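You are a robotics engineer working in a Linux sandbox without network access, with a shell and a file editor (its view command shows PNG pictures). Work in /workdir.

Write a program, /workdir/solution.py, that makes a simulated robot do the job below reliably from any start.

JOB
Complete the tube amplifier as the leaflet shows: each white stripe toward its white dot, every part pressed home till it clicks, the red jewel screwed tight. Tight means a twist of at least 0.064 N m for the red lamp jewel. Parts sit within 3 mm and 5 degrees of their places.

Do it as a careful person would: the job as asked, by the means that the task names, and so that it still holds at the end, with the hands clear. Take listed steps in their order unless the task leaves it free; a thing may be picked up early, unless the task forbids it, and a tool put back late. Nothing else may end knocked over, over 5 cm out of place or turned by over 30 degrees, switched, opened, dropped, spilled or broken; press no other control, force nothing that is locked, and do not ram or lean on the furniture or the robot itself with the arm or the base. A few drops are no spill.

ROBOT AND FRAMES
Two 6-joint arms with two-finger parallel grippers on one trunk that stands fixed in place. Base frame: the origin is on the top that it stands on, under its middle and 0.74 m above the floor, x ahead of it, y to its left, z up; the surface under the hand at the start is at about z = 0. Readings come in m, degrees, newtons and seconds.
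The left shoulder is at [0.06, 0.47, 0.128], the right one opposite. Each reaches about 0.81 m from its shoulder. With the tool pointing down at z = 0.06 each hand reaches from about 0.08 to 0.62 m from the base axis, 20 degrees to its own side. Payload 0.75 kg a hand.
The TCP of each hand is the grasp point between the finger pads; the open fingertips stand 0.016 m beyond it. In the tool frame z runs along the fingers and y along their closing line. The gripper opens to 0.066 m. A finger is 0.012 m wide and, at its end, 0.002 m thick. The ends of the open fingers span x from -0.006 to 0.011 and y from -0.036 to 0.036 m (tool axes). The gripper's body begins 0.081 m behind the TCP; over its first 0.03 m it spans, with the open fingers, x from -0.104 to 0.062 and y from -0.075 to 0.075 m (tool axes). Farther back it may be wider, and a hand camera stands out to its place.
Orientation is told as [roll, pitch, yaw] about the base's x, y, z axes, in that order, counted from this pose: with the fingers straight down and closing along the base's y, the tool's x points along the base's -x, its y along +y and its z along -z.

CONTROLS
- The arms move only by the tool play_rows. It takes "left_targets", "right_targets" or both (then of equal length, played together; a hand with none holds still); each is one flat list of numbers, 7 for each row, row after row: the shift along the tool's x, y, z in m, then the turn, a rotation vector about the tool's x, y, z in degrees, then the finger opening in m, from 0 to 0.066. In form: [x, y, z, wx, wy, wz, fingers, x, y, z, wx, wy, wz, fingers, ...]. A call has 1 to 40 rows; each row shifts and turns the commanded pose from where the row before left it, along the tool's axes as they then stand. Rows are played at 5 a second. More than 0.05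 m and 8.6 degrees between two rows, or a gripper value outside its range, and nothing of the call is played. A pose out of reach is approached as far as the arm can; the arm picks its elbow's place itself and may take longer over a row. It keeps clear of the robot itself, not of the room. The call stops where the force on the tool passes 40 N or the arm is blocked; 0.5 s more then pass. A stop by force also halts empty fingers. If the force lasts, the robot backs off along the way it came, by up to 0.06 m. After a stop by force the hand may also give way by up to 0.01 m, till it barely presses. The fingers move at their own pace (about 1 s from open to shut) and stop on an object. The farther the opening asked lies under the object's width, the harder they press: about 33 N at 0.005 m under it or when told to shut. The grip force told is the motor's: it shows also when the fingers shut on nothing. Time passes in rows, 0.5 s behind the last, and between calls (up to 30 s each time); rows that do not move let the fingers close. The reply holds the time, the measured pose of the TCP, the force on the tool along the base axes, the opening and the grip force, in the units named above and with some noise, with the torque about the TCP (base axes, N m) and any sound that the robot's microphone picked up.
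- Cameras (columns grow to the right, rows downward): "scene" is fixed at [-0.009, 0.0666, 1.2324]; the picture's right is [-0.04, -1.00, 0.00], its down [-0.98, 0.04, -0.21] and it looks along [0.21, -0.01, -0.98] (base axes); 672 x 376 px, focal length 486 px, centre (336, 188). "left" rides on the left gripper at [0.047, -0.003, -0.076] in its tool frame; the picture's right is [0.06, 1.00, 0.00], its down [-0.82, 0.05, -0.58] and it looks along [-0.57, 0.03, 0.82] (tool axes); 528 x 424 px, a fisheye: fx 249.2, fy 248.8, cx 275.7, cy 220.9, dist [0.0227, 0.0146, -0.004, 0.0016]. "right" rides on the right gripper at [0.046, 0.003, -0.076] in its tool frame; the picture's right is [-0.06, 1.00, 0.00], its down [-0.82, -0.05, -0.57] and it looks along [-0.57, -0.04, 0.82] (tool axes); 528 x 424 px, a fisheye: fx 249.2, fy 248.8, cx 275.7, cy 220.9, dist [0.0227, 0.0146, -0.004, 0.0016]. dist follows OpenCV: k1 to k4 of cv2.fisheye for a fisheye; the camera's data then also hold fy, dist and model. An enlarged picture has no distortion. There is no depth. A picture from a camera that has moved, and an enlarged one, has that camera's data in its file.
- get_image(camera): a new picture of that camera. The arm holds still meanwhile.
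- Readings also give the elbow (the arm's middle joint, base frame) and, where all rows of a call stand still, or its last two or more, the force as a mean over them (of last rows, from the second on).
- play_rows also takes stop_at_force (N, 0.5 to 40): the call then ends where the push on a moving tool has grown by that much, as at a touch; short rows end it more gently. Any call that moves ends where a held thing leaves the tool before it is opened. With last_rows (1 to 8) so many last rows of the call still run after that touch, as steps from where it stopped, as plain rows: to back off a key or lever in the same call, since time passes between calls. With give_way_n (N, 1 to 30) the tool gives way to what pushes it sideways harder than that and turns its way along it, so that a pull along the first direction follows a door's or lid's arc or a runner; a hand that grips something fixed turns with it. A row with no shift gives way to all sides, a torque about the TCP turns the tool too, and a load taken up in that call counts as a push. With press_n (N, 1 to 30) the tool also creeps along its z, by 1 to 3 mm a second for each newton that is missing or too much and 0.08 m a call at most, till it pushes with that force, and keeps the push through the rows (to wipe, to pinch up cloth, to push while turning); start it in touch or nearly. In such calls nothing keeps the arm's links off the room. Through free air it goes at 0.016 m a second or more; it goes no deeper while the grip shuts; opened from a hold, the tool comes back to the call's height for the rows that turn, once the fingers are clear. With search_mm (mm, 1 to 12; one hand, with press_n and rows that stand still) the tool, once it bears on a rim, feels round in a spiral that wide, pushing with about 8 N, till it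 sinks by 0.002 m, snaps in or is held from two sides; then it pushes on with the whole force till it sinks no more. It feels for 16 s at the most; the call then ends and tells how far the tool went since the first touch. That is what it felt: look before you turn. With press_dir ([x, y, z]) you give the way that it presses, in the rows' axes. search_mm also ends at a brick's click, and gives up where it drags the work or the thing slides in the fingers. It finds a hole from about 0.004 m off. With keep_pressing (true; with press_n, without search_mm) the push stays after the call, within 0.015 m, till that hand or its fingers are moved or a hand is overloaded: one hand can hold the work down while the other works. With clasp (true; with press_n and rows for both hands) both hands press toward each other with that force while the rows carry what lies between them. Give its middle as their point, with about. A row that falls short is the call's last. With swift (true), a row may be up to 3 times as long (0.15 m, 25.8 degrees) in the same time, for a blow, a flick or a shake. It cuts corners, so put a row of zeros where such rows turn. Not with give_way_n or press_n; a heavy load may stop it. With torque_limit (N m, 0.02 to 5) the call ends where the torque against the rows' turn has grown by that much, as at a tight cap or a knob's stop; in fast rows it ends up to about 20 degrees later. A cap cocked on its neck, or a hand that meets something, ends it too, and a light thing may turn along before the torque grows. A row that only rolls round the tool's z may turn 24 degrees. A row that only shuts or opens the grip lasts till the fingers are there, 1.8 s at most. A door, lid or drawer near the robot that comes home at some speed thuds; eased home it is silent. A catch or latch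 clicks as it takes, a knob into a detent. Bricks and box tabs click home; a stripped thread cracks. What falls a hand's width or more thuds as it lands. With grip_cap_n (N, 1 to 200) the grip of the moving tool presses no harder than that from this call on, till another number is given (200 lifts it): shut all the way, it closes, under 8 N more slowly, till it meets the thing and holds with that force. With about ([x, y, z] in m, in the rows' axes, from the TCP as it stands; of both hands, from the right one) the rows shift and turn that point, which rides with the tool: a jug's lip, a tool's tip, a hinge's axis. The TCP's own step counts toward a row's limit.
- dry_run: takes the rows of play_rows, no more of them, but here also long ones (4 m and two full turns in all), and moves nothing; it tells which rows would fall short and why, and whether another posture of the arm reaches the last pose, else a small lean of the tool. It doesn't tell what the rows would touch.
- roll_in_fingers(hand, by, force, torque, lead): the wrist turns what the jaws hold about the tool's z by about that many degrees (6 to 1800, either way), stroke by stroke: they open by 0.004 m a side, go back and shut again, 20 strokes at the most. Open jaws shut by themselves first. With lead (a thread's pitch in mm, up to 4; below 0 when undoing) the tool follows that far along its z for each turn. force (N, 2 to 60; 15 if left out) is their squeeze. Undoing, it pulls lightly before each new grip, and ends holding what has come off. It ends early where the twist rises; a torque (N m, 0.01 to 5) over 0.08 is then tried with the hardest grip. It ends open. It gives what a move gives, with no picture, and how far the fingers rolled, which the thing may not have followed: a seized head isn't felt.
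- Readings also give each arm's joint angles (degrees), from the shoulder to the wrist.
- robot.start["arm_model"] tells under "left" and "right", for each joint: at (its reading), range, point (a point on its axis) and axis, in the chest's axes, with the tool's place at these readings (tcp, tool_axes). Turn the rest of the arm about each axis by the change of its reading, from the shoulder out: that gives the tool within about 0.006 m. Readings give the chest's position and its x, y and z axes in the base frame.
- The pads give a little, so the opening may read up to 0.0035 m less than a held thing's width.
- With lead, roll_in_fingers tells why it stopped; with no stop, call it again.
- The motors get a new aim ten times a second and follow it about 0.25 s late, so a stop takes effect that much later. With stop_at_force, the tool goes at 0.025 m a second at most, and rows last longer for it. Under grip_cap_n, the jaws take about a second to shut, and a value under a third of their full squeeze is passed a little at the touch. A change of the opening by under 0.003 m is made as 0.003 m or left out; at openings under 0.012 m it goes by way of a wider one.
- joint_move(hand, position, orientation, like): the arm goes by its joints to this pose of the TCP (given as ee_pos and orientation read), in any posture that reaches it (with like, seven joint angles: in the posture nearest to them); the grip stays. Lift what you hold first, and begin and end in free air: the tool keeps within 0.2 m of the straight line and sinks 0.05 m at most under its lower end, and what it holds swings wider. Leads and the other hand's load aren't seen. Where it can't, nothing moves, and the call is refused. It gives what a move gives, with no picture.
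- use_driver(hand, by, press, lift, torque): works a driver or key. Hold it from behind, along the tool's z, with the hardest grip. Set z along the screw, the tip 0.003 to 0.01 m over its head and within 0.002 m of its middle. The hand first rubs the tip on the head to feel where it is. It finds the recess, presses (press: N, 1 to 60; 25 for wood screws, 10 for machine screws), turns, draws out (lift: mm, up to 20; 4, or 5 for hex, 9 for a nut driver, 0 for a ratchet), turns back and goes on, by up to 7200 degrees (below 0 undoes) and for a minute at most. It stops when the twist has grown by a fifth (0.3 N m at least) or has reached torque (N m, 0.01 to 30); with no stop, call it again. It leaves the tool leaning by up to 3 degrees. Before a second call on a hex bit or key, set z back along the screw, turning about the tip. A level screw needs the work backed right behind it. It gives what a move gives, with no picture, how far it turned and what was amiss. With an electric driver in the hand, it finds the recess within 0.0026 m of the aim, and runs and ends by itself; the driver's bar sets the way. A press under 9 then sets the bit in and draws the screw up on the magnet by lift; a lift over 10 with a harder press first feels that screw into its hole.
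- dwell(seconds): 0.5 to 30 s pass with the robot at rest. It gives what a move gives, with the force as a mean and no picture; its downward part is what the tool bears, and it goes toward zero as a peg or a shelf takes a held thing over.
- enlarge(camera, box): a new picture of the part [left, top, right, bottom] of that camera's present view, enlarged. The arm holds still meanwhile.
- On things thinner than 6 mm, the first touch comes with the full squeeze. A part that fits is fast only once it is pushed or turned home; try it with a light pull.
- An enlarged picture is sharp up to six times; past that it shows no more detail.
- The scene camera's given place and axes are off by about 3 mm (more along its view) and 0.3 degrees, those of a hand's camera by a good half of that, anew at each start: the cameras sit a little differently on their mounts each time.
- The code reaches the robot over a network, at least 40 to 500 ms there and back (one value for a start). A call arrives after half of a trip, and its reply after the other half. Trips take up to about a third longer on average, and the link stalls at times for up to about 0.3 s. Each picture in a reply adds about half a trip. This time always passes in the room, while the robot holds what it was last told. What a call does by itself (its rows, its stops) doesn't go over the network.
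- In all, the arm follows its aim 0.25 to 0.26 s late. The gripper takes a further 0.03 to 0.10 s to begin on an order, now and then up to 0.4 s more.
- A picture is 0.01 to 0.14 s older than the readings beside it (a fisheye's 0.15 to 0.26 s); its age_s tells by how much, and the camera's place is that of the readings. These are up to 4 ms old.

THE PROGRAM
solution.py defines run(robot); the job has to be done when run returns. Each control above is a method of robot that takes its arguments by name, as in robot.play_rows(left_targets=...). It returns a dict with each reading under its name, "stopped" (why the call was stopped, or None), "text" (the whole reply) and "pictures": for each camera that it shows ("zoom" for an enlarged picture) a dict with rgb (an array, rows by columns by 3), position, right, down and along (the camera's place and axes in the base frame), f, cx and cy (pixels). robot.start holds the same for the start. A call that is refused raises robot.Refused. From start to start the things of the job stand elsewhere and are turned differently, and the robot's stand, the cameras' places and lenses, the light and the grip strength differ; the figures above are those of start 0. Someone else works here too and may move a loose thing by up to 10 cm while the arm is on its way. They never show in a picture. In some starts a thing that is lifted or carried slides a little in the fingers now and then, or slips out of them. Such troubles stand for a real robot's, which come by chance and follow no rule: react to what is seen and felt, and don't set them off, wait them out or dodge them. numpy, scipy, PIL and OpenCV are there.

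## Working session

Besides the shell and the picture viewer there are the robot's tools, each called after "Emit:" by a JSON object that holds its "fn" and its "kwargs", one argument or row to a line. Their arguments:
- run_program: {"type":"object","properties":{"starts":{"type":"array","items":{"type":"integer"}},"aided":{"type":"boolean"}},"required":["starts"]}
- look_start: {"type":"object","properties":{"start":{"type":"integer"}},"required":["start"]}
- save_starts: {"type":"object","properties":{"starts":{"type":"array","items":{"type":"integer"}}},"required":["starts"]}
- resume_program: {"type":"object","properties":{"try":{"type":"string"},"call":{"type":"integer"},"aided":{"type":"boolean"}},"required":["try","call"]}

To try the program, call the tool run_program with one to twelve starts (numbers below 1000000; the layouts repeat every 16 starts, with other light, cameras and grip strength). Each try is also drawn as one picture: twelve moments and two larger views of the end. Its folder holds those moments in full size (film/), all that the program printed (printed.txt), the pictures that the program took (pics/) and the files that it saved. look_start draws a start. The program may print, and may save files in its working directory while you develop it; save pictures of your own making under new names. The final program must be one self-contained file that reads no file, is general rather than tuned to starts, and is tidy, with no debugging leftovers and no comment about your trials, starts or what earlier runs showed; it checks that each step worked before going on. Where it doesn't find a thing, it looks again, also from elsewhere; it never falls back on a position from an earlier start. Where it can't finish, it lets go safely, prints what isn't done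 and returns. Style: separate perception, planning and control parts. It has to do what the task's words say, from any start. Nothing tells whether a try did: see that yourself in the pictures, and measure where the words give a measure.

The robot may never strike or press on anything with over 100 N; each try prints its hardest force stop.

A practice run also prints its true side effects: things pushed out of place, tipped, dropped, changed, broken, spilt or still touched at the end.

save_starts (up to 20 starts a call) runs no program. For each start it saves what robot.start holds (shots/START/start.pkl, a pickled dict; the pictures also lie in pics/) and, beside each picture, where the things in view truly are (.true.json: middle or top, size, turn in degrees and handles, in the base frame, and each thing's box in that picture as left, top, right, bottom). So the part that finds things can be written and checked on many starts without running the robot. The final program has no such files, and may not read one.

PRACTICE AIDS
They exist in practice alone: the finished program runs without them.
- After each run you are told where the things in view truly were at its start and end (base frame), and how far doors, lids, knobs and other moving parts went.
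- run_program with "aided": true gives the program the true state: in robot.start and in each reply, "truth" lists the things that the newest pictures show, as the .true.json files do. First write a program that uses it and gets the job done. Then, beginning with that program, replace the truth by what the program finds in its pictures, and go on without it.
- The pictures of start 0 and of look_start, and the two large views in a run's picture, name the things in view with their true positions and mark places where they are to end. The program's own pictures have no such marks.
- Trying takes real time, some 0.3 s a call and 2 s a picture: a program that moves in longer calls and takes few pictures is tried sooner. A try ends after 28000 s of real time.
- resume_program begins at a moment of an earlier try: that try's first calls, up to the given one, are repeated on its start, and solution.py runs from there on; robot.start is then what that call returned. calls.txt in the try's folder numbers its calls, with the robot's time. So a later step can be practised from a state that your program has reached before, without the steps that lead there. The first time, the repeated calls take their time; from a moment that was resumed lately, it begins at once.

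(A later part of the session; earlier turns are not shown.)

View /workdir/pics/a.png

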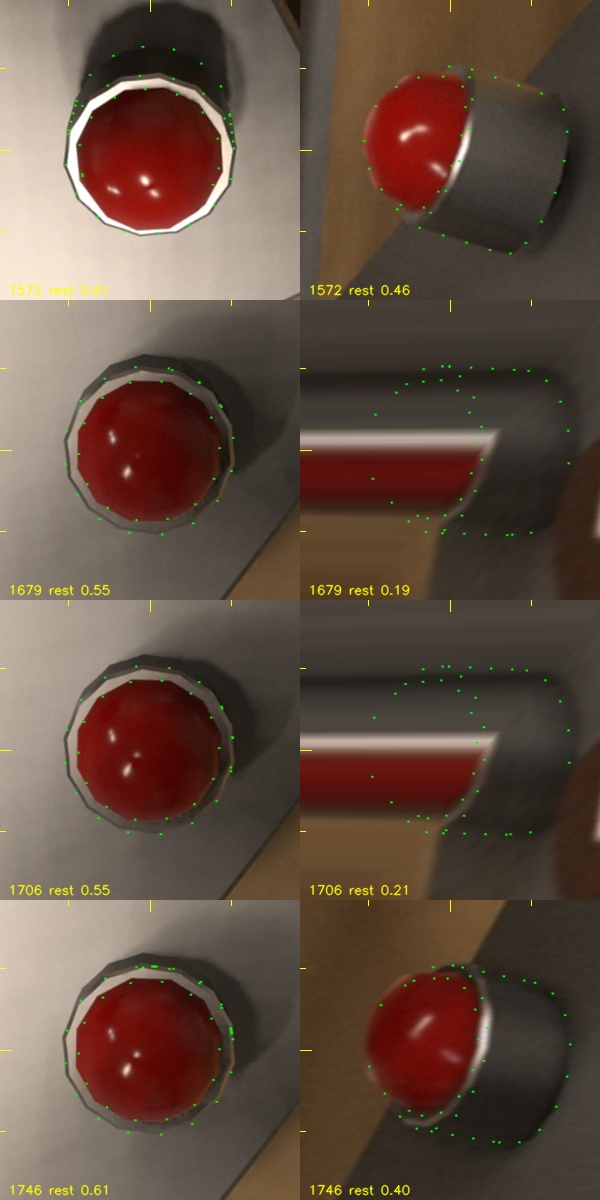

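```bash
cd /workdir; cat src/s6_plan.py
```

```text
# ======================================================================================
# Planning
# ======================================================================================

TABLE = Solid.box((-0.6, 0.6), (-1.0, 1.0), (-0.2, 0.0))
# Furniture may stand beside the table and behind it.
BEYOND_TABLE = [Solid.box(xs, ys, (0.0, 1.0)) for xs, ys in
                (((-0.2, 0.6), (0.705, 1.0)), ((-0.2, 0.6), (-1.0, -0.705)), ((0.4, 0.6), (-1.0, 1.0)))]
# Parts may lie anywhere without having been seen, so the hands travel above this slab.
CLUTTER = Solid.box((-0.6, 0.6), (-1.0, 1.0), (-0.2, 0.035))
TRAVEL_GAP, APPROACH, HOVER = 0.02, 0.06, 0.012
JOINT_LEVERS = rad(np.array([0.45, 0.45, 0.35, 0.15, 0.2, 0.08]))
LOOK_TURN = rot_y(rad(10))
REGRASP_COST, TURNS, FROM_ABOVE = 1.5, 36, rad(52)
HANDOVER_ZONE = np.array([[-0.24, -0.16, 0.08], [-0.1, 0.16, 0.2]])


@dataclass
class Scene:
    """What is known to stand where. `letdowns` are sightings of parts that could not be picked up."""
    fixed: list
    obstacles: list = field(default_factory=list)
    loose: list = field(default_factory=list)
    seated: dict = field(default_factory=dict)
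    letdowns: list = field(default_factory=list)

    def parts(self):
        return self.loose + list(self.seated.values())

    def on_deck(self):
        return CHASSIS + [solid for part in self.seated.values() for solid in part.solids()]

    def in_the_way(self, seat):
        """The loose parts that stand in or beside a seat."""
        column = Solid.turned_on_lathe([(0, seat.kind.radius), (0.15, seat.kind.radius)]).moved(seat.pose)
        return [part for part in self.loose if column.distance(part.axis()).min() < part.kind.radius + 0.008]

    def solids(self, without=None, tight=False):
        """The obstacles' bodies err on the large side; `tight` takes that margin off."""
        parts = [part for part in self.parts() if part is not without]
        return (self.fixed + [solid.shrunk(0.009 * tight) for solid in self.obstacles]
                + [solid for part in parts for solid in part.solids()])


@dataclass
class Move:
    """A planned tool pose for an arm, with the fingers' opening on the way there."""
    arm: object
    pose: np.ndarray
    opening: float
    cost: float


def cheapest(costs, surcharge, chunk=60):
    """The index and the total of the lowest cost, where surcharge(indices) is dear to work out."""
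    order, best, best_cost = np.argsort(costs), None, np.inf
    order = order[np.isfinite(costs[order])]
    for first in range(0, len(order), chunk):
        batch = order[first:first + chunk]
        if costs[batch[0]] >= best_cost - 0.1 - 0.01 * first / chunk:
            break
        totals = costs[batch] + surcharge(batch)
        if totals.min() < best_cost:
            best, best_cost = batch[np.argmin(totals)], totals.min()
    return best, best_cost


def crowding(gaps, least, ample):
    """The cost of coming near to things: nothing from an ample gap on, endless under the least."""
    return np.where(gaps < least, np.inf, 3 * np.clip((ample - gaps) / (ample - least), 0, None) ** 2)


def strain(kin, poses):
    """The cost of nearness to the arm's limits, for each row of poses that are gone through."""
    return crowding(kin.room(kin.joints_for(poses)).min(-1), 0.0, 12.0) / 3


def grasps(heights, tilts, depths):
    """Tool poses in a part's frame. The pads meet its axis at a height, a depth beyond the TCP; the
    tool is tilted from the part's top and turned round it. Returns the poses, heights, tilts, depths."""
    height, tilt, depth, turn = grid(heights, tilts, depths, np.arange(TURNS) * 2 * np.pi / TURNS).T
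    rotation = rot_z(turn) @ rot_y(tilt) @ TOOL_DOWN
    pads = turned(rotation, PAD + UP * depth[:, None])
    return frame(rotation, UP * height[:, None] - pads), height, tilt, depth


def grasp_tilt(grip):
    """The angle between the tool and the direction in which the held part goes in."""
    return np.arccos(np.clip(-grip[..., 2, 2], -1, 1))


def open_for(kind, spare=0.014):
    return round(float(kind.width + spare), 3)


def random_turns(rng, count):
    return Rotation.from_quat(rng.normal(size=(count, 4))).as_matrix()


class Planner:
    """Chooses grasps, places and paths. It moves nothing."""

    def __init__(self, scene, arms):
        self.scene, self.arms, self.rng = scene, arms, np.random.default_rng(0)
        self.failed_moves = []

    def other(self, arm):
        return self.arms[1 - self.arms.index(arm)]

    def between_arms(self):
        return np.mean([arm.kin.true_shoulder for arm in self.arms], 0) * Y_AXIS

    def surroundings(self, arm, without=None):
        return self.scene.solids(without) + self.other(arm).solids()

    @staticmethod
    def gaps(arm, poses, balls, solids):
        """For each row of poses: how near the arm comes to the solids."""
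        joints = arm.kin.joints_for(poses)
        return arm_gaps(arm.kin, joints.reshape(-1, 6), balls, solids).reshape(joints.shape[:-1]).min(-1)

    @staticmethod
    def joint_travel(arm, poses):
        return length((arm.kin.joints_for(poses) - arm.joints()) * JOINT_LEVERS)

    def bad_memories(self, arm, poses):
        """The cost of being like a move that has failed."""
        gaps = [pose_gap(poses, move.pose) for move in self.failed_moves if move.arm is arm]
        return sum(3 * np.exp(-(shift / 0.03) ** 2 - (turn / rad(30)) ** 2) for shift, turn in gaps)

    def can_stand(self, arm, pose):
        return (arm.kin.room(arm.kin.joints_for(pose)) > 0
                and self.gaps(arm, pose[None, None], arm.balls(), self.surroundings(arm))[0] > 0.01)

    # ---- paths

    def path(self, arm, goal):
        """Joint angles that lead to the goal with room to spare, or None."""
        start, balls = arm.joints(), arm.balls()
        solids = self.surroundings(arm) + [CLUTTER]
        ends = np.stack([start, goal])
        end_gaps = np.stack([arm_gaps(arm.kin, ends, balls, solids[:-1]), arm_gaps(arm.kin, ends, balls, solids[-1:])])

        def clear(joints):
            from_ends = length((joints[:, None] - ends) * JOINT_LEVERS)
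            needed = np.minimum(end_gaps[:, None] - 0.002 + 0.12 * from_ends, TRAVEL_GAP).min(-1)
            return ((arm_gaps(arm.kin, joints, balls, solids[:-1]) > needed[0])
                    & (arm_gaps(arm.kin, joints, balls, solids[-1:]) > needed[1]))

        def passable(a, b):
            return clear(np.linspace(a, b, int(length((b - a) * JOINT_LEVERS) / 0.015) + 3)[1:-1]).all()

        if passable(start, goal):
            return [goal]
        for spread in (12, 30, 6, 50, 20):
            nodes = self.stepping_stones(arm.kin, start, goal, spread)
            route = shortest_route(np.r_[ends, nodes[clear(nodes)][:70]], passable)
            if route:
                return route
        return None

    def stepping_stones(self, kin, start, goal, spread):
        """Joint angles that a path might pass: lifted or drawn back from the ends, and scattered."""
        poses = kin.true_pose(np.linspace(start, goal, 5))
        lifted = [shifted(poses, UP * rise) for rise in (0.03, 0.07, 0.12, 0.18)]
        lifted += [backed_off(poses[::4], distance) for distance in (0.04, 0.1)]
        scattered = self.rng.normal(start + (goal - start) * self.rng.uniform(-0.1, 1.1, (150, 1)), spread)
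        nodes = np.r_[kin.joints_for(np.concatenate(lifted)), [PARKED], scattered]
        return nodes[kin.room(nodes) > 0]

    # ---- looking

    def watch(self, arm, holder, count=12000):
        """A move from which the arm's camera sees the part in the holder's hand from the white dots' side."""
        part = holder.carried()
        points = transform(part.pose, np.linspace(0, part.kind.height, 5)[:, None] * UP)
        low, high = [-rad(85), rad(5), 0.17, -np.pi], [rad(85), rad(55), 0.36, np.pi]
        azimuth, rise, distance, roll = self.rng.uniform(low, high, (count, 4)).T
        directions = np.cos(rise)[:, None] * level_directions(np.pi + azimuth) + np.sin(rise)[:, None] * UP
        eyes = part.middle + directions * distance[:, None]
        rotation = axes_from(-directions, UP) @ rot_z(roll) @ LOOK_TURN
        poses = frame(rotation, eyes - rotation @ place(arm.kin.mount))
        costs = ((azimuth / rad(45)) ** 2 + ((rise - rad(22)) / rad(22)) ** 2 + 10 * (distance - 0.17)
                 + 3 * (angle_between(directions, holder.eye() - part.middle) < rad(35))
                 + 0.6 * self.joint_travel(arm, poses) + strain(arm.kin, poses[:, None]) / 2)
        sweep = Solid.turned_on_lathe([(-0.24, 0.13), (-0.07, 0.13)]).moved(holder.pose())
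        solids, balls = self.surroundings(arm) + [sweep, CLUTTER], hand_balls(WIDE_OPEN)
        blinds = [solid for solid in self.scene.solids() if solid.distance(points).min() > 0] + holder.solids(False)[2:]

        def surcharge(batch):
            extra = crowding(self.gaps(arm, poses[batch, None], balls, solids), 0.012, 0.025)
            for k in np.flatnonzero(np.isfinite(extra)):
                extra[k] += 5 * np.mean(hidden(solids_between(blinds, points, eyes[batch[k]]), points, eyes[batch[k]]))
            return extra

        best, cost = cheapest(costs, surcharge, chunk=30)
        return None if best is None else Move(arm, poses[best], WIDE_OPEN, cost)

    # ---- seating

    def seating_costs(self, arm, seat, poses):
        """The cost of seating a part for each of the tool's poses with the part at home."""
        stages = np.stack([poses, shifted(poses, UP * (seat.entry + HOVER)), backed_off(poses, 0.045)], 1)
        tilt = np.arccos(np.clip(-pointing(poses)[:, 2], -1, 1))
        costs = strain(arm.kin, stages) + (tilt / rad(6 if seat.kind is JEWEL else 16)) ** 2
        usable = np.isfinite(costs) & (tilt < rad(48))
        costs[~usable] = np.inf
        if usable.any():
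            gaps = self.gaps(arm, stages[usable], hand_balls(open_for(seat.kind, 0.01)), self.scene.solids())
            costs[usable] += crowding(gaps, 0.0005, 0.008) / (3 if seat.kind.short else 1)
        return costs

    def seating(self, arm, seat):
        """The move that takes the held part home, or None if this grasp will not do. While the stripe
        has not been found, the side that was seen least is turned to the other hand's camera."""
        part = arm.held
        rolls = ROLLS[:1] if part.stripe_seen else ROLLS[::5]
        poses = seat.pose @ inverse(arm.grip @ frame(rot_z(rolls)))
        costs = self.seating_costs(arm, seat, poses)
        travel = self.joint_travel(arm, poses) + 0.3 * pose_gap(poses, arm.pose())[1]
        if part.kind.stripe is not None and not part.stripe_seen:
            x, y, _ = transform(inverse(seat.pose), self.other(arm).eye())
            aside = round(np.arctan2(y, x) / ROLLS[1]) if np.hypot(x, y) < 0.37 else 0
            unseen = np.roll(ndimage.uniform_filter1d(part.unseen, len(ROLLS) // 5, mode="wrap"), -aside)[::5]
            travel += 6 * (1 - unseen / unseen.max())
            costs[(unseen < 0.4 * unseen.max()) & (rolls > 0)] = np.inf
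        best = np.argmin(costs + travel)
        return Move(arm, poses[best], arm.opening, costs[best]) if np.isfinite(costs[best]) else None

    @lru_cache(4)
    def grasp_options(self, seat, roll_known):
        """For each arm: grasps of the part and what it costs to get it home from each."""
        kind = seat.kind
        (low, high), depths = kind.holds, np.array([9.5] if kind.short else [3, 7, 10, 12.5]) * MM
        final, _, final_tilt, _ = grasps([high], rad(np.arange(-40, 41, 8)), depths[:1])
        final_costs = {}
        for arm in self.arms:
            costs = self.seating_costs(arm, seat, seat.pose @ final).reshape(-1, TURNS)
            costs = np.minimum(ndimage.maximum_filter1d(costs, 3, mode="wrap"), costs + 1.5)
            if kind.stripe is None:
                costs[:] = costs.min(1, keepdims=True)
            elif not roll_known:
                costs[:] = np.minimum(costs, costs.min(1, keepdims=True) + 3 * REGRASP_COST).mean(1, keepdims=True)
            final_costs[arm] = costs.ravel()
        options = {}
        for arm in self.arms:
            own, others = final_costs[arm].min(), final_costs[self.other(arm)].min()
            if kind.short:
                tilts = rad(np.r_[45, 50, 75:181:15])
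                poses, _, tilt, _ = grasps([high], np.r_[tilts, -tilts], depths)
                set_down = min(own, others) + REGRASP_COST + (tilt / rad(30)) ** 2
                handed_on = (min(others, own + REGRASP_COST) + REGRASP_COST + 1
                             + ((np.abs(tilt) - rad(140)) / rad(70)) ** 2)
                least = rad(130 if kind is JEWEL else 70)
                costs = np.where(np.abs(tilt) < FROM_ABOVE, set_down, np.where(np.abs(tilt) > least, handed_on, np.inf))
            else:
                tilts = rad(np.arange(45, 136, 15))
                poses, height, tilt, depth = grasps(np.linspace(low, high, 5), np.r_[tilts, -tilts], depths)
                share = (height - low) / (high - low)
                from_low = (others + REGRASP_COST + 3 * np.abs(share - 0.25) + 0.4 * (tilt < 0)
                            + ((np.abs(tilt) - rad(100)) / rad(50)) ** 2)
                from_high = own + 2 * REGRASP_COST + 2 * (1 - share) + ((np.abs(tilt) - rad(80)) / rad(60)) ** 2
                costs = np.minimum(np.where(share < 0.6, from_low, np.inf), np.where(share > 0.6, from_high, np.inf))
                costs += ((depth - depths[0]) / 0.008) ** 2
            stood_up = min(own, others) + REGRASP_COST + (final_tilt / rad(30)) ** 2 if kind.stands else np.inf
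            options[arm] = np.r_[final, poses], np.r_[np.minimum(final_costs[arm], stood_up), costs]
        return options

    def top_press(self, seat):
        """The move that sets a hand's fingertips on the top of a part in its seat, or None."""
        poses = seat.pose @ grasps([seat.kind.height], rad([-16, -8, 0, 8, 16]), [FINGER_TIP])[0]
        moves = []
        for arm in self.arms:
            costs = self.seating_costs(arm, seat, poses) + self.joint_travel(arm, poses)
            moves.append(Move(arm, poses[np.argmin(costs)], round(0.6 * seat.kind.width, 3), costs.min()))
        return min((move for move in moves if np.isfinite(move.cost)), key=lambda move: move.cost, default=None)

    def stroke(self, seat):
        """An arm and the tool poses with which it turns a seated part clockwise, as far as there is room."""
        tilts = rad(np.arange(-24, 25, 4))
        poses = seat.pose @ grasps(seat.kind.holds[:1] + 2.5 * MM, tilts, [10 * MM])[0]
        solids, balls = self.scene.solids(self.scene.seated[seat]), hand_balls(open_for(seat.kind, 0.01))
        options = []
        for arm in self.arms:
            gaps = self.gaps(arm, poses[:, None], balls, solids)
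            costs = strain(arm.kin, poses[:, None]) + crowding(gaps, 0.001, 0.008)
            costs = costs.reshape(-1, TURNS) + (tilts[:, None] / rad(20)) ** 2 + 3 * pose_gap(arm.pose(), seat.pose)[0]
            for count in (9, 7, 5):
                worst = ndimage.maximum_filter1d(costs, count, mode="wrap") + 9 / count
                row, middle = np.unravel_index(np.argmin(worst), worst.shape)
                turns = (middle + count // 2 - np.arange(count)) % TURNS
                options.append((worst[row, middle], arm, poses[row * TURNS + turns]))
        cost, arm, poses = min(options, key=lambda option: option[0])
        return (arm, poses) if np.isfinite(cost) else None

    # ---- picking up and putting down

    def pick(self, arm, part, seat, tight=False):
        """The best move to take a loose part for a seat, or None. In a tight place the fingers may
        brush things, and any grasp will do, as the part can be set down elsewhere."""
        poses, costs = self.grasp_options(seat, part.roll_known)[arm]
        poses, costs = part.pose @ poses, np.minimum(costs, 5 * REGRASP_COST) if tight else costs
        steep = (pointing(poses)[:, 2] < -0.45) & np.isfinite(costs)
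        poses, costs = poses[steep], costs[steep]
        stages = np.stack([shifted(poses, 0.02 * UP), *(backed_off(poses, k * APPROACH / 2) for k in range(3))], 1)
        costs = costs + strain(arm.kin, stages) + (np.arccos(-pointing(poses)[:, 2].clip(-1, 1)) / rad(45)) ** 2
        shift, turn = pose_gap(stages[:, 3], arm.pose())
        costs += 0.5 * np.minimum(turn / rad(20) + shift / 0.03, 1) + self.bad_memories(arm, poses)
        solids, least, best_move = self.scene.solids(part, tight), -0.002 if tight else 0.0005, None
        for spare, penalty in ((0.016, 0.0), (0.007, 0.7)):
            opening = open_for(part.kind, spare)
            best, cost = cheapest(costs + penalty, lambda batch: crowding(
                self.gaps(arm, stages[batch, 1:], hand_balls(opening), solids), least, 0.005) / 2)
            if best is not None and (best_move is None or cost < best_move.cost):
                best_move = Move(arm, poses[best], opening, cost)
        return best_move

    def put_down(self, arm, count=6000):
        """A move that sets the held part on a free spot between the arms, or None. It is stood up if it
        can stand, and else laid down. Where the grasp does not allow that, it is let go at a slant."""
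        kind, rng = arm.held.kind, self.rng
        spots = rng.uniform([-0.27, -0.42, 0], [0.08, 0.42, 0], (count, 3))
        spots[:, 2] = ground_height(spots)
        rim = spots[:, None] + circle((0, 0, 0), kind.height / 2 + 0.025, 8)[0]
        flat = np.all(ground_height(rim) == spots[:, 2:], 1) & (spots[:, 2] < DECK)
        upright = kind.stands & (rng.random(count) < 0.8)
        slant = np.where(upright, kind.short * rng.uniform(0, rad(16), count), rad(50) * rng.uniform(-1, 1, count) ** 3)
        toward_tool = np.arctan2(-arm.grip[2, 1], -arm.grip[2, 0])
        rolls = -toward_tool + rng.normal(0, 0.25 / max(np.sin(grasp_tilt(arm.grip)), 0.1), count)
        turns = rot_y(-slant - ~upright * np.pi / 2) @ rot_z(rolls)
        lowest = (turns[:, 2] @ np.concatenate([solid.corners for solid in kind.solids]).T).min(1)
        rests = frame(turns, -turned(turns, kind.middle) * [1, 1, 0] - np.outer(lowest, UP))
        poses = frame(rot_z(rng.uniform(0, 2 * np.pi, count)), spots) @ rests @ inverse(arm.grip)
        stages = np.stack([poses, shifted(poses, 0.03 * UP), backed_off(poses, APPROACH)], 1)
        solids, opening = self.scene.solids(), open_for(kind)
        room = gap_to_solids(spots[:, None] + 0.01 * UP, kind.height / 2,
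                             [solid for solid in solids if solid.high[2] > BOARD_TOP], enough=0.07)
        costs = (np.where(flat, 5 * ~upright + (slant / rad(12)) ** 2, np.inf) + strain(arm.kin, stages)
                 + np.arccos(-pointing(poses)[:, 2].clip(-1, 1)) ** 2 + crowding(room, 0.015, 0.07)
                 + 8 * length(spots - self.between_arms() - [-0.2, 0, 0]))
        best, cost = cheapest(costs, lambda batch: crowding(
            self.gaps(arm, stages[batch], hand_balls(opening), solids), -0.001, 0.004) / 3)
        return None if best is None else Move(arm, poses[best], opening, cost)

    # ---- handing over

    def handover(self, giver, seat):
        """Moves for the giver and the taker that bring both hands to the held part, or None."""
        taker, kind = self.other(giver), giver.held.kind
        options = self.grasp_options(seat, giver.held.roll_known)[taker]
        opening, closed = open_for(kind), open_for(kind, 0)
        if kind.stands and grasp_tilt(giver.grip) < (FROM_ABOVE + rad(8) if kind.short else rad(30)):
            return None
        finite = np.flatnonzero(np.isfinite(options[1]) & (grasp_tilt(options[0]) < (FROM_ABOVE if kind.short else 4)))
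        if not len(finite):
            return None
        finite = finite[np.argsort(options[1][finite] + self.rng.uniform(0, 0.2, len(finite)))][:900]
        meetings, balls = giver.grip @ options[0][finite], hand_balls(opening)
        gaps = [gap_to_solids(transform(backed_off(relative, back), balls[:, :3]), balls[:, 3], hand_solids(closed))
                for relative in (meetings, inverse(meetings)) for back in (0, 0.025, 0.05)]
        costs = options[1][finite] + crowding(np.min(gaps, 0), 0.002, 0.012)
        chosen = np.argsort(costs)[:60:3]
        meetings, costs = meetings[chosen], costs[chosen]

        middle = self.between_arms()
        gives = frame(random_turns(self.rng, 3000), middle + self.rng.uniform(*HANDOVER_ZONE, (3000, 3)))
        gives = np.r_[gives, [giver.pose()]]
        give_stages = np.stack([gives, backed_off(gives, 0.05)], 1)
        travel = self.joint_travel(giver, gives)
        give_costs = (strain(giver.kin, give_stages) + 6 * place(gives)[:, 2] + 0.4 * travel + 0.3 * (travel > 0.01)
                      + 2 * length((place(gives) - middle - HANDOVER_ZONE.mean(0))[:, :2])
                      + crowding(-pointing(gives)[:, 2], -0.4, 0.5) / 2)
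        usable = np.argsort(give_costs)[:500]
        give_stages, give_costs = give_stages[usable], give_costs[usable]
        takes = (give_stages[:, None, 0] @ meetings).reshape(-1, 4, 4)
        take_stages = np.stack([takes, backed_off(takes, APPROACH)], 1)
        costs = ((give_costs[:, None] + costs).ravel() + strain(taker.kin, take_stages)
                 + crowding(-pointing(takes)[:, 2], -0.4, 0.5) / 2)
        solids = self.scene.solids() + [CLUTTER]

        def surcharge(batch):
            mine = give_stages[batch // len(meetings)]
            gaps = np.minimum(self.gaps(giver, mine, np.r_[balls, giver.cargo()], solids),
                              self.gaps(taker, take_stages[batch], balls, solids))
            return crowding(np.minimum(gaps, links_gap(giver.kin, mine[:, 0], taker.kin, takes[batch])), 0.012, 0.025)

        best, cost = cheapest(costs, surcharge)
        if best is None:
            return None
        return (Move(giver, give_stages[best // len(meetings), 0], giver.opening, cost),
                Move(taker, takes[best], opening, cost))


def links_gap(kin, poses, other_kin, other_poses):
    """How near each arm's forearm comes to the other arm's forearm and hand."""
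    chains = [k.true_chain(k.joints_for(p)) for k, p in ((kin, poses), (other_kin, other_poses))]
    gaps, radii = [], np.r_[[FOREARM_RADIUS] * 7, 0.06, 0.09, 0.06, 0.03]
    for (elbow, wrist, _), (far_elbow, far_wrist, far_tool) in (chains, chains[::-1]):
        along = np.stack([*np.linspace(far_elbow, far_wrist, 6), *np.linspace(far_wrist, place(far_tool), 5)], 1)
        gaps.append(gap_to_link(along, radii, elbow, wrist, FOREARM_RADIUS))
    return np.minimum(*gaps)


def solids_between(solids, points, eye):
    """Those of the solids that may stand between the eye and the points."""
    low, high = np.minimum(points.min(0), eye) - 0.005, np.maximum(points.max(0), eye) + 0.005
    return [solid for solid in solids if np.all(solid.low < high) and np.all(solid.high > low)]


def shortest_route(nodes, passable):
    """The shortest way from the first node to the second; its legs are tested only when needed."""
    distances = length((nodes[:, None] - nodes) * JOINT_LEVERS) + 0.05
    tested = set()
    for _ in range(150):
        before = dijkstra(distances, indices=0, return_predecessors=True)[1]
        if before[1] < 0:
            break
        route = [1]
        while route[0]:
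            route.insert(0, before[route[0]])
        for a, b in zip(route, route[1:]):
            if (a, b) not in tested and not passable(nodes[a], nodes[b]):
                distances[a, b] = distances[b, a] = np.inf
                break
            tested.add((a, b))
        else:
            return list(nodes[route[1:]])
    return None
```

```bash
cd /workdir; cat src/s5_parts.py
```

```text
# ======================================================================================
# Perception: the pose of one part
# ======================================================================================

def spread_along(line, spacing):
    """Evenly spaced points on a line of (height, radius) pairs, with its direction there."""
    points, directions = [], []
    for a, b in zip(line, line[1:]):
        count = max(1, round(length(b - a) / spacing))
        points.append(a + (b - a) * (np.arange(count)[:, None] + 0.5) / count)
        directions.append(np.tile(unit(b - a), (count, 1)))
    return np.concatenate(points), np.concatenate(directions)


@cache
def edge_samples(kind, spacing):
    outline = [np.concatenate(x) for x in zip(*(spread_along(o, spacing) for o in kind.outlines))]
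    rims = [circle(UP * z, r, round(2 * np.pi * r / spacing / 1.3)) for z, r in kind.rims]
    points, normals = (np.concatenate(x) for x in zip(*rims))
    return *outline, points, np.cross(UP, normals)


@cache
def dome_samples(kind, spacing):
    """Points on the folds of a part's dome, their directions, and the normals below and above them."""
    dome, found = kind.outlines[-1], []
    slopes = np.r_[unit(np.diff(dome, axis=0)), [[0, -1]]]
    for (z, r), below, above in zip(dome[1:], slopes, slopes[1:]):
        points, out = circle(UP * z, r, round(2 * np.pi * r / spacing))
        found.append([points, np.cross(UP, out), *(out * dz - UP * dr for dz, dr in (below, above))])
    return [np.concatenate(x) for x in zip(*found)]


def part_edges(kind, pose, eye, spacing=2 * MM):
    """Points on the part's edges that show from the eye, with the edges' directions."""
    outline, slope, rim_points, rim_directions = edge_samples(kind, spacing)
    eye = transform(inverse(pose), eye)
    (z, r), (dz, dr) = outline.T, slope.T
    cosine = (r + dr / dz * (eye[2] - z)) / (np.hypot(eye[0], eye[1]) + 1e-9)
    grazed = np.abs(cosine) < 0.97
    z, r, dz, dr, swing = z[grazed], r[grazed], dz[grazed], dr[grazed], np.arccos(cosine[grazed])
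    points, directions = [rim_points], [rim_directions]
    if kind.domed:
        folds, along, below, above = dome_samples(kind, spacing)
        on_skyline = dot(below, eye - folds) * dot(above, eye - folds) < 0
        in_front = dot(np.cross(rim_directions, UP), unit(eye - rim_points)) > -0.25
        points, directions = [rim_points[in_front], folds[on_skyline]], [rim_directions[in_front], along[on_skyline]]
    for side in (1, -1):
        out = level_directions(np.arctan2(eye[1], eye[0]) + side * swing)
        points.append(out * r[:, None] + UP * z[:, None])
        directions.append(unit(np.cross(out * dz[:, None] - UP * dr[:, None], points[-1] - eye)))
    points, directions = np.concatenate(points), np.concatenate(directions)
    shown = ~hidden(kind.opaque, points, eye, -0.05 * MM)
    shown &= np.abs(dot(directions, unit(points - eye))) < 0.9
    return transform(pose, points[shown]), directions[shown] @ axes(pose).T


def edge_profiles(kind, pose, views, offsets, drift=np.zeros(3)):
    """For the part's edge points in all views: their place, their normal, the picture's edge strength at
    offsets along that normal, the size of a pixel there, and the view's slack, which `drift` takes up."""
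    found = []
    for view in views:
        points, directions = part_edges(kind, shifted(pose, view.slack * drift), view.eye)
        pixels = view.project(points)
        shown = view.shows(pixels) & ~hidden(view.blinds, points, view.eye, 0.5 * MM)
        points, directions, pixels = points[shown], directions[shown], pixels[shown]
        normals = unit(np.cross(directions, points - view.eye))
        across = (view.project(points + 1e-4 * normals) - pixels) * 1e4
        along = view.project(points + 1e-4 * directions) - pixels
        if len(points):
            strength = view.edge_strength(pixels[:, None] + across[:, None] * offsets[:, None], along[:, None])
            found.append((points, normals, strength, 1 / length(across), np.full((len(points), 1), view.slack)))
    return [np.concatenate(x) for x in zip(*found)] if found else None


def doubt(rotation, turns, shifts):
    """A covariance from spreads in degrees and millimetres about and along the rotation's axes."""
    root = np.kron(np.eye(2), rotation) * np.r_[rad(turns), np.multiply(shifts, MM)]
    return root @ root.T


ANY_POSE = doubt(np.eye(3), [17] * 3, [10] * 3)


def fit_part(kind, pose, views, reach=4 * MM, doubts=ANY_POSE):
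    """Move a part's pose till its edges lie on those of the pictures. The roll is kept.

    `doubts` is the covariance of the given pose: turn about the part's middle, then shift.
    """
    hold, moved = block_diag(np.linalg.inv(doubts), np.eye(3)), np.zeros(9)
    for width in np.geomspace(reach / 2, 0.25 * MM, 5):
        offsets = np.linspace(-2.5, 2.5, 41) * max(width, 0.5 * MM)
        profiles = edge_profiles(kind, pose, views, offsets, moved[6:])
        if profiles is None:
            break
        points, normals, strength, pixel, slack = profiles
        middle, axis = transform(pose, kind.middle), pointing(pose)
        slopes = np.c_[np.cross(points - middle, normals), normals, normals * slack]
        slopes[:, :3] -= np.outer(slopes[:, :3] @ axis, axis)
        strength, step = np.maximum(strength, 0) ** 2, np.zeros(9)
        spread = np.hypot(width, pixel)
        for _ in range(6):
            near = np.exp(-0.5 * ((offsets - (slopes @ step)[:, None]) / spread[:, None]) ** 2)
            votes = strength * near
            total = votes.sum(1)
            weight = total / (total + 0.02 * near.sum(1) + 1e-9) / (4 * spread) ** 2
            gaps = votes @ offsets / (total + 1e-9)
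            step = np.linalg.solve(slopes.T @ (slopes * weight[:, None]) + hold,
                                   slopes.T @ (weight * gaps) - hold @ moved)
        step[:3] -= axis * (step[:3] @ axis)
        pose, moved = nudged(pose, step[:6], middle), moved + step
    return pose


def as_seen_in(view, kind, pose):
    """The pose fitted to one view alone, so that the error of its camera's place drops out."""
    spread = max(view.slack, 0.7 * MM)
    return fit_part(kind, pose, [view.taken_as_exact()], 2 * spread, doubt(np.eye(3), [0.7] * 3, [spread / MM] * 3))


def edge_score(kind, pose, views):
    """The share of the part's edges that the pictures bear out."""
    offsets = np.linspace(-0.6, 0.6, 9) * MM
    profiles = [edge_profiles(kind, as_seen_in(view, kind, pose) if view.slack else pose, [view], offsets)
                for view in views]
    matches = np.concatenate([[0.0] * 25] + [found[2].max(1) for found in profiles if found])
    return matches.mean()


# For each tint, the ranges of red over green, of blue over green and of its brightness against the ground.
TINTS = {"blue": [(0.1, 1.05), (1.2, 9), (0.1, 9)], "red": [(2.7, 99), (0.1, 9), (0.1, 9)],
         "black": [(0.85, 1.7), (0.45, 1.15), (0.01, 0.55)], "brown": [(1.5, 2.6), (0.1, 0.9), (0.3, 0.8)],
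         "cream": [(0.9, 1.25), (0.75, 1.1), (1.0, 9)], "dusky": [(0.9, 1.27), (0.77, 1.1), (0.3, 0.88)],
         "grey": [(0.9, 1.25), (0.75, 1.1), (0.6, 1.8)]}


def surface_colour(kind, pose, stretch, view):
    """The median colour of a stretch of the part's surface, or None if it hardly shows."""
    eye = transform(inverse(pose), view.eye)
    z, r = spread_along(stretch, 2 * MM)[0].T
    out = level_directions(np.arctan2(eye[1], eye[0]) + np.linspace(-0.6, 0.6, 7))
    points = (out[:, None] * (r[:, None] + 0.1 * MM) + UP * (z[:, None] + 0.1 * MM)).reshape(-1, 3)
    points = transform(pose, points[~hidden(kind.opaque, points, eye, -0.1 * MM)])
    pixels = view.project(points[~hidden(view.blinds, points, view.eye)])
    pixels = pixels[view.shows(pixels)]
    return np.median(sample(view.rgb, pixels), 0) + 1 if len(pixels) > 3 else None


def tint_score(kind, pose, views, rough=False):
    """How well the colours at this pose suit the kind, from 0.3 to 1. For a rough pose, only the
    kind's first tint counts."""
    around, misfit = circle(transform(pose, kind.middle), kind.height / 2 + 0.015, 32)[0], 0.0
    grounds = [np.median(sample(view.rgb, view.project(around)).mean(1)) + 1 for view in views]
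    for tint, stretch in list(kind.tints.items())[:1 if rough else None]:
        colours = [surface_colour(kind, pose, stretch, view) for view in views]
        shades = [[c[0] / c[1], c[2] / c[1], c.mean() / ground] for c, ground in zip(colours, grounds) if c is not None]
        shade = np.median(shades, 0) if shades else None
        misfit += np.sum(np.log(shade / np.clip(shade, *np.transpose(TINTS[tint]))) ** 2) if shades else 0.025
    return 0.3 + 0.7 * np.exp(-misfit / 0.2 ** 2)


def end_for_end(kind, pose):
    return pose @ frame(rot_x(np.pi), UP * kind.height)


def slid_into_place(kind, pose, views, reach):
    """The pose slid along the part's axis to where the edges across it match best."""
    offsets = np.arange(-reach, reach + 1e-6, 0.4 * MM)
    profiles = edge_profiles(kind, pose, views, offsets)
    if profiles is None:
        return pose
    normals, strength = profiles[1:3]
    columns = np.round((np.outer(normals @ pointing(pose), offsets) + reach) / (0.4 * MM)).astype(int)
    votes = np.take_along_axis(np.maximum(strength, 0), np.minimum(columns, len(offsets) - 1), 1).sum(0)
    return shifted(pose, pointing(pose) * offsets[np.argmax(np.convolve(votes, np.ones(3), "same"))])


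def shape_score(kind, pose, views):
    """How well the pictures bear out a part's shape at this pose. A knob's pointer tells its top."""
    score = edge_score(kind, pose, views)
    if kind is KNOB:
        evidence, seen = stripe_evidence(kind, pose, views)
        score *= 1 + 0.4 * (min(evidence.max(), 0.6) - 0.3) * min(seen.max(), 1)
    return score


def fit_score(kind, pose, views):
    """How well shape and colours suit a part that rests on the table at this pose."""
    return shape_score(kind, pose, views) * tint_score(kind, pose, views)


def surprise(kind, pose, expected, doubts):
    """The squared distance of a pose from the expected one, counted in spreads. Ends are not told apart."""
    axis = pointing(pose) * np.sign(pointing(pose) @ pointing(expected))
    step = np.r_[np.cross(pointing(expected), axis), transform(pose, kind.middle) - transform(expected, kind.middle)]
    return step @ np.linalg.solve(doubts, step)


def best_fit(kind, poses, views, reach, doubts=ANY_POSE, score=fit_score):
    """The best of the fits from several guesses, as (score, pose). The first guess is the likeliest."""
    fits = [fit_part(kind, pose, views, reach, doubts) for pose in poses]
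    slid = [slid_into_place(kind, pose, views, 2 * reach) for pose in fits]
    fits += [fit_part(kind, b, views, 2 * MM, doubts) for a, b in zip(fits, slid) if pose_gap(a, b)[0] > 1 * MM]
    return max(((score(kind, pose, views), pose) for pose in fits),
               key=lambda fit: fit[0] - 0.1 * np.log1p(surprise(kind, fit[1], poses[0], doubts) / 8))


ROLLS = rad(np.arange(0, 360, 1.5))


def line_tones(kind, pose, line, view):
    """For every roll and for points on a line along the part: the logarithms of the colours in five
    columns (the outer two lie beside a stripe), and how squarely the points face the view."""
    (z, r), (dz, dr) = (x.T for x in spread_along(line, length(line[1] - line[0]) / 9))
    out = level_directions(ROLLS[:, None, None] + np.array([-2.4, -0.8, 0, 0.8, 2.4]) * MM / r[:, None])
    points = transform(pose, (out * r[:, None, None] + UP * z[:, None, None]).reshape(-1, 3)).reshape(out.shape)
    pixels, middles = view.project(points), points[:, :, 2]
    normals = (out[:, :, 2] * dz[:, None] - UP * dr[:, None]) @ axes(pose).T
    facing = dot(normals, unit(view.eye - middles)) * view.shows(pixels[:, :, 2])
    facing *= ~hidden(view.blinds, middles.reshape(-1, 3), view.eye).reshape(facing.shape)
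    return np.log(sample(view.rgb, pixels) + 20.0), facing


def stripe_on_dark(kind, pose, view):
    """For every roll: how much a stripe there outshines its sides, and how well the place shows."""
    tones, facing = line_tones(kind, pose, kind.stripe, view)
    tones, weights = tones.mean(-1), np.clip(facing - 0.15, 0, 0.5)
    contrast = tones[..., 1:4].mean(-1) - 0.7 * tones[..., ::4].max(-1) - 0.3 * tones[..., ::4].min(-1)
    return (contrast * weights).sum(1) / (weights.sum(1) + 0.05), 2 * weights.mean(1)


def stripe_on_glass(kind, pose, view):
    """The same for clear glass, where anything may show beside the stripe. Unlike a glint, the stripe
    is even, and just a shade lighter than the base under it."""
    tones, facing = line_tones(kind, pose, kind.stripe, view)
    base, base_facing = line_tones(kind, pose, kind.tints["cream"], view)
    colour = tones[:, :, 1:4].mean((1, 2), keepdims=True)
    differences = np.mean((tones - colour) ** 2, -1)
    sides = np.minimum(np.sqrt(differences[..., ::4]), 0.5).mean(1).min(1)
    lighter = (colour - base[:, :, 1:4]).mean((1, 2, 3))
    misfit = np.sqrt(differences[..., 1:4].mean((1, 2))) + np.maximum(np.abs(lighter - 0.24) - 0.07, 0)
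    seen = np.clip(8 * np.minimum(facing.min(1), base_facing.mean(1)) - 3.7, 0, 1)
    return sides / (misfit + 0.02) / 7 * (seen > 0), seen


def stripe_evidence(kind, pose, views):
    """For every roll: how much speaks for the white stripe being there, and how well it showed."""
    total, seen = np.zeros(len(ROLLS)), np.zeros(len(ROLLS))
    for view in views:
        evidence, weight = (stripe_on_glass if kind is SMALL_TUBE else stripe_on_dark)(kind, pose, view)
        total, seen = total + evidence * weight, seen + weight
    return total / (seen + 0.15), seen


def find_stripe(kind, pose, view):
    """The stripe's roll from the pose's x axis, how clearly it showed, and how well each roll showed."""
    evidence, seen = stripe_evidence(kind, as_seen_in(view, kind, pose), [view])
    best = np.argmax(evidence)
    near = np.arange(best - 6, best + 7)
    peak = np.maximum(evidence[near % len(ROLLS)] - 0.4 * evidence[best], 1e-9)
    return peak @ near / peak.sum() * ROLLS[1], evidence[best], seen
```

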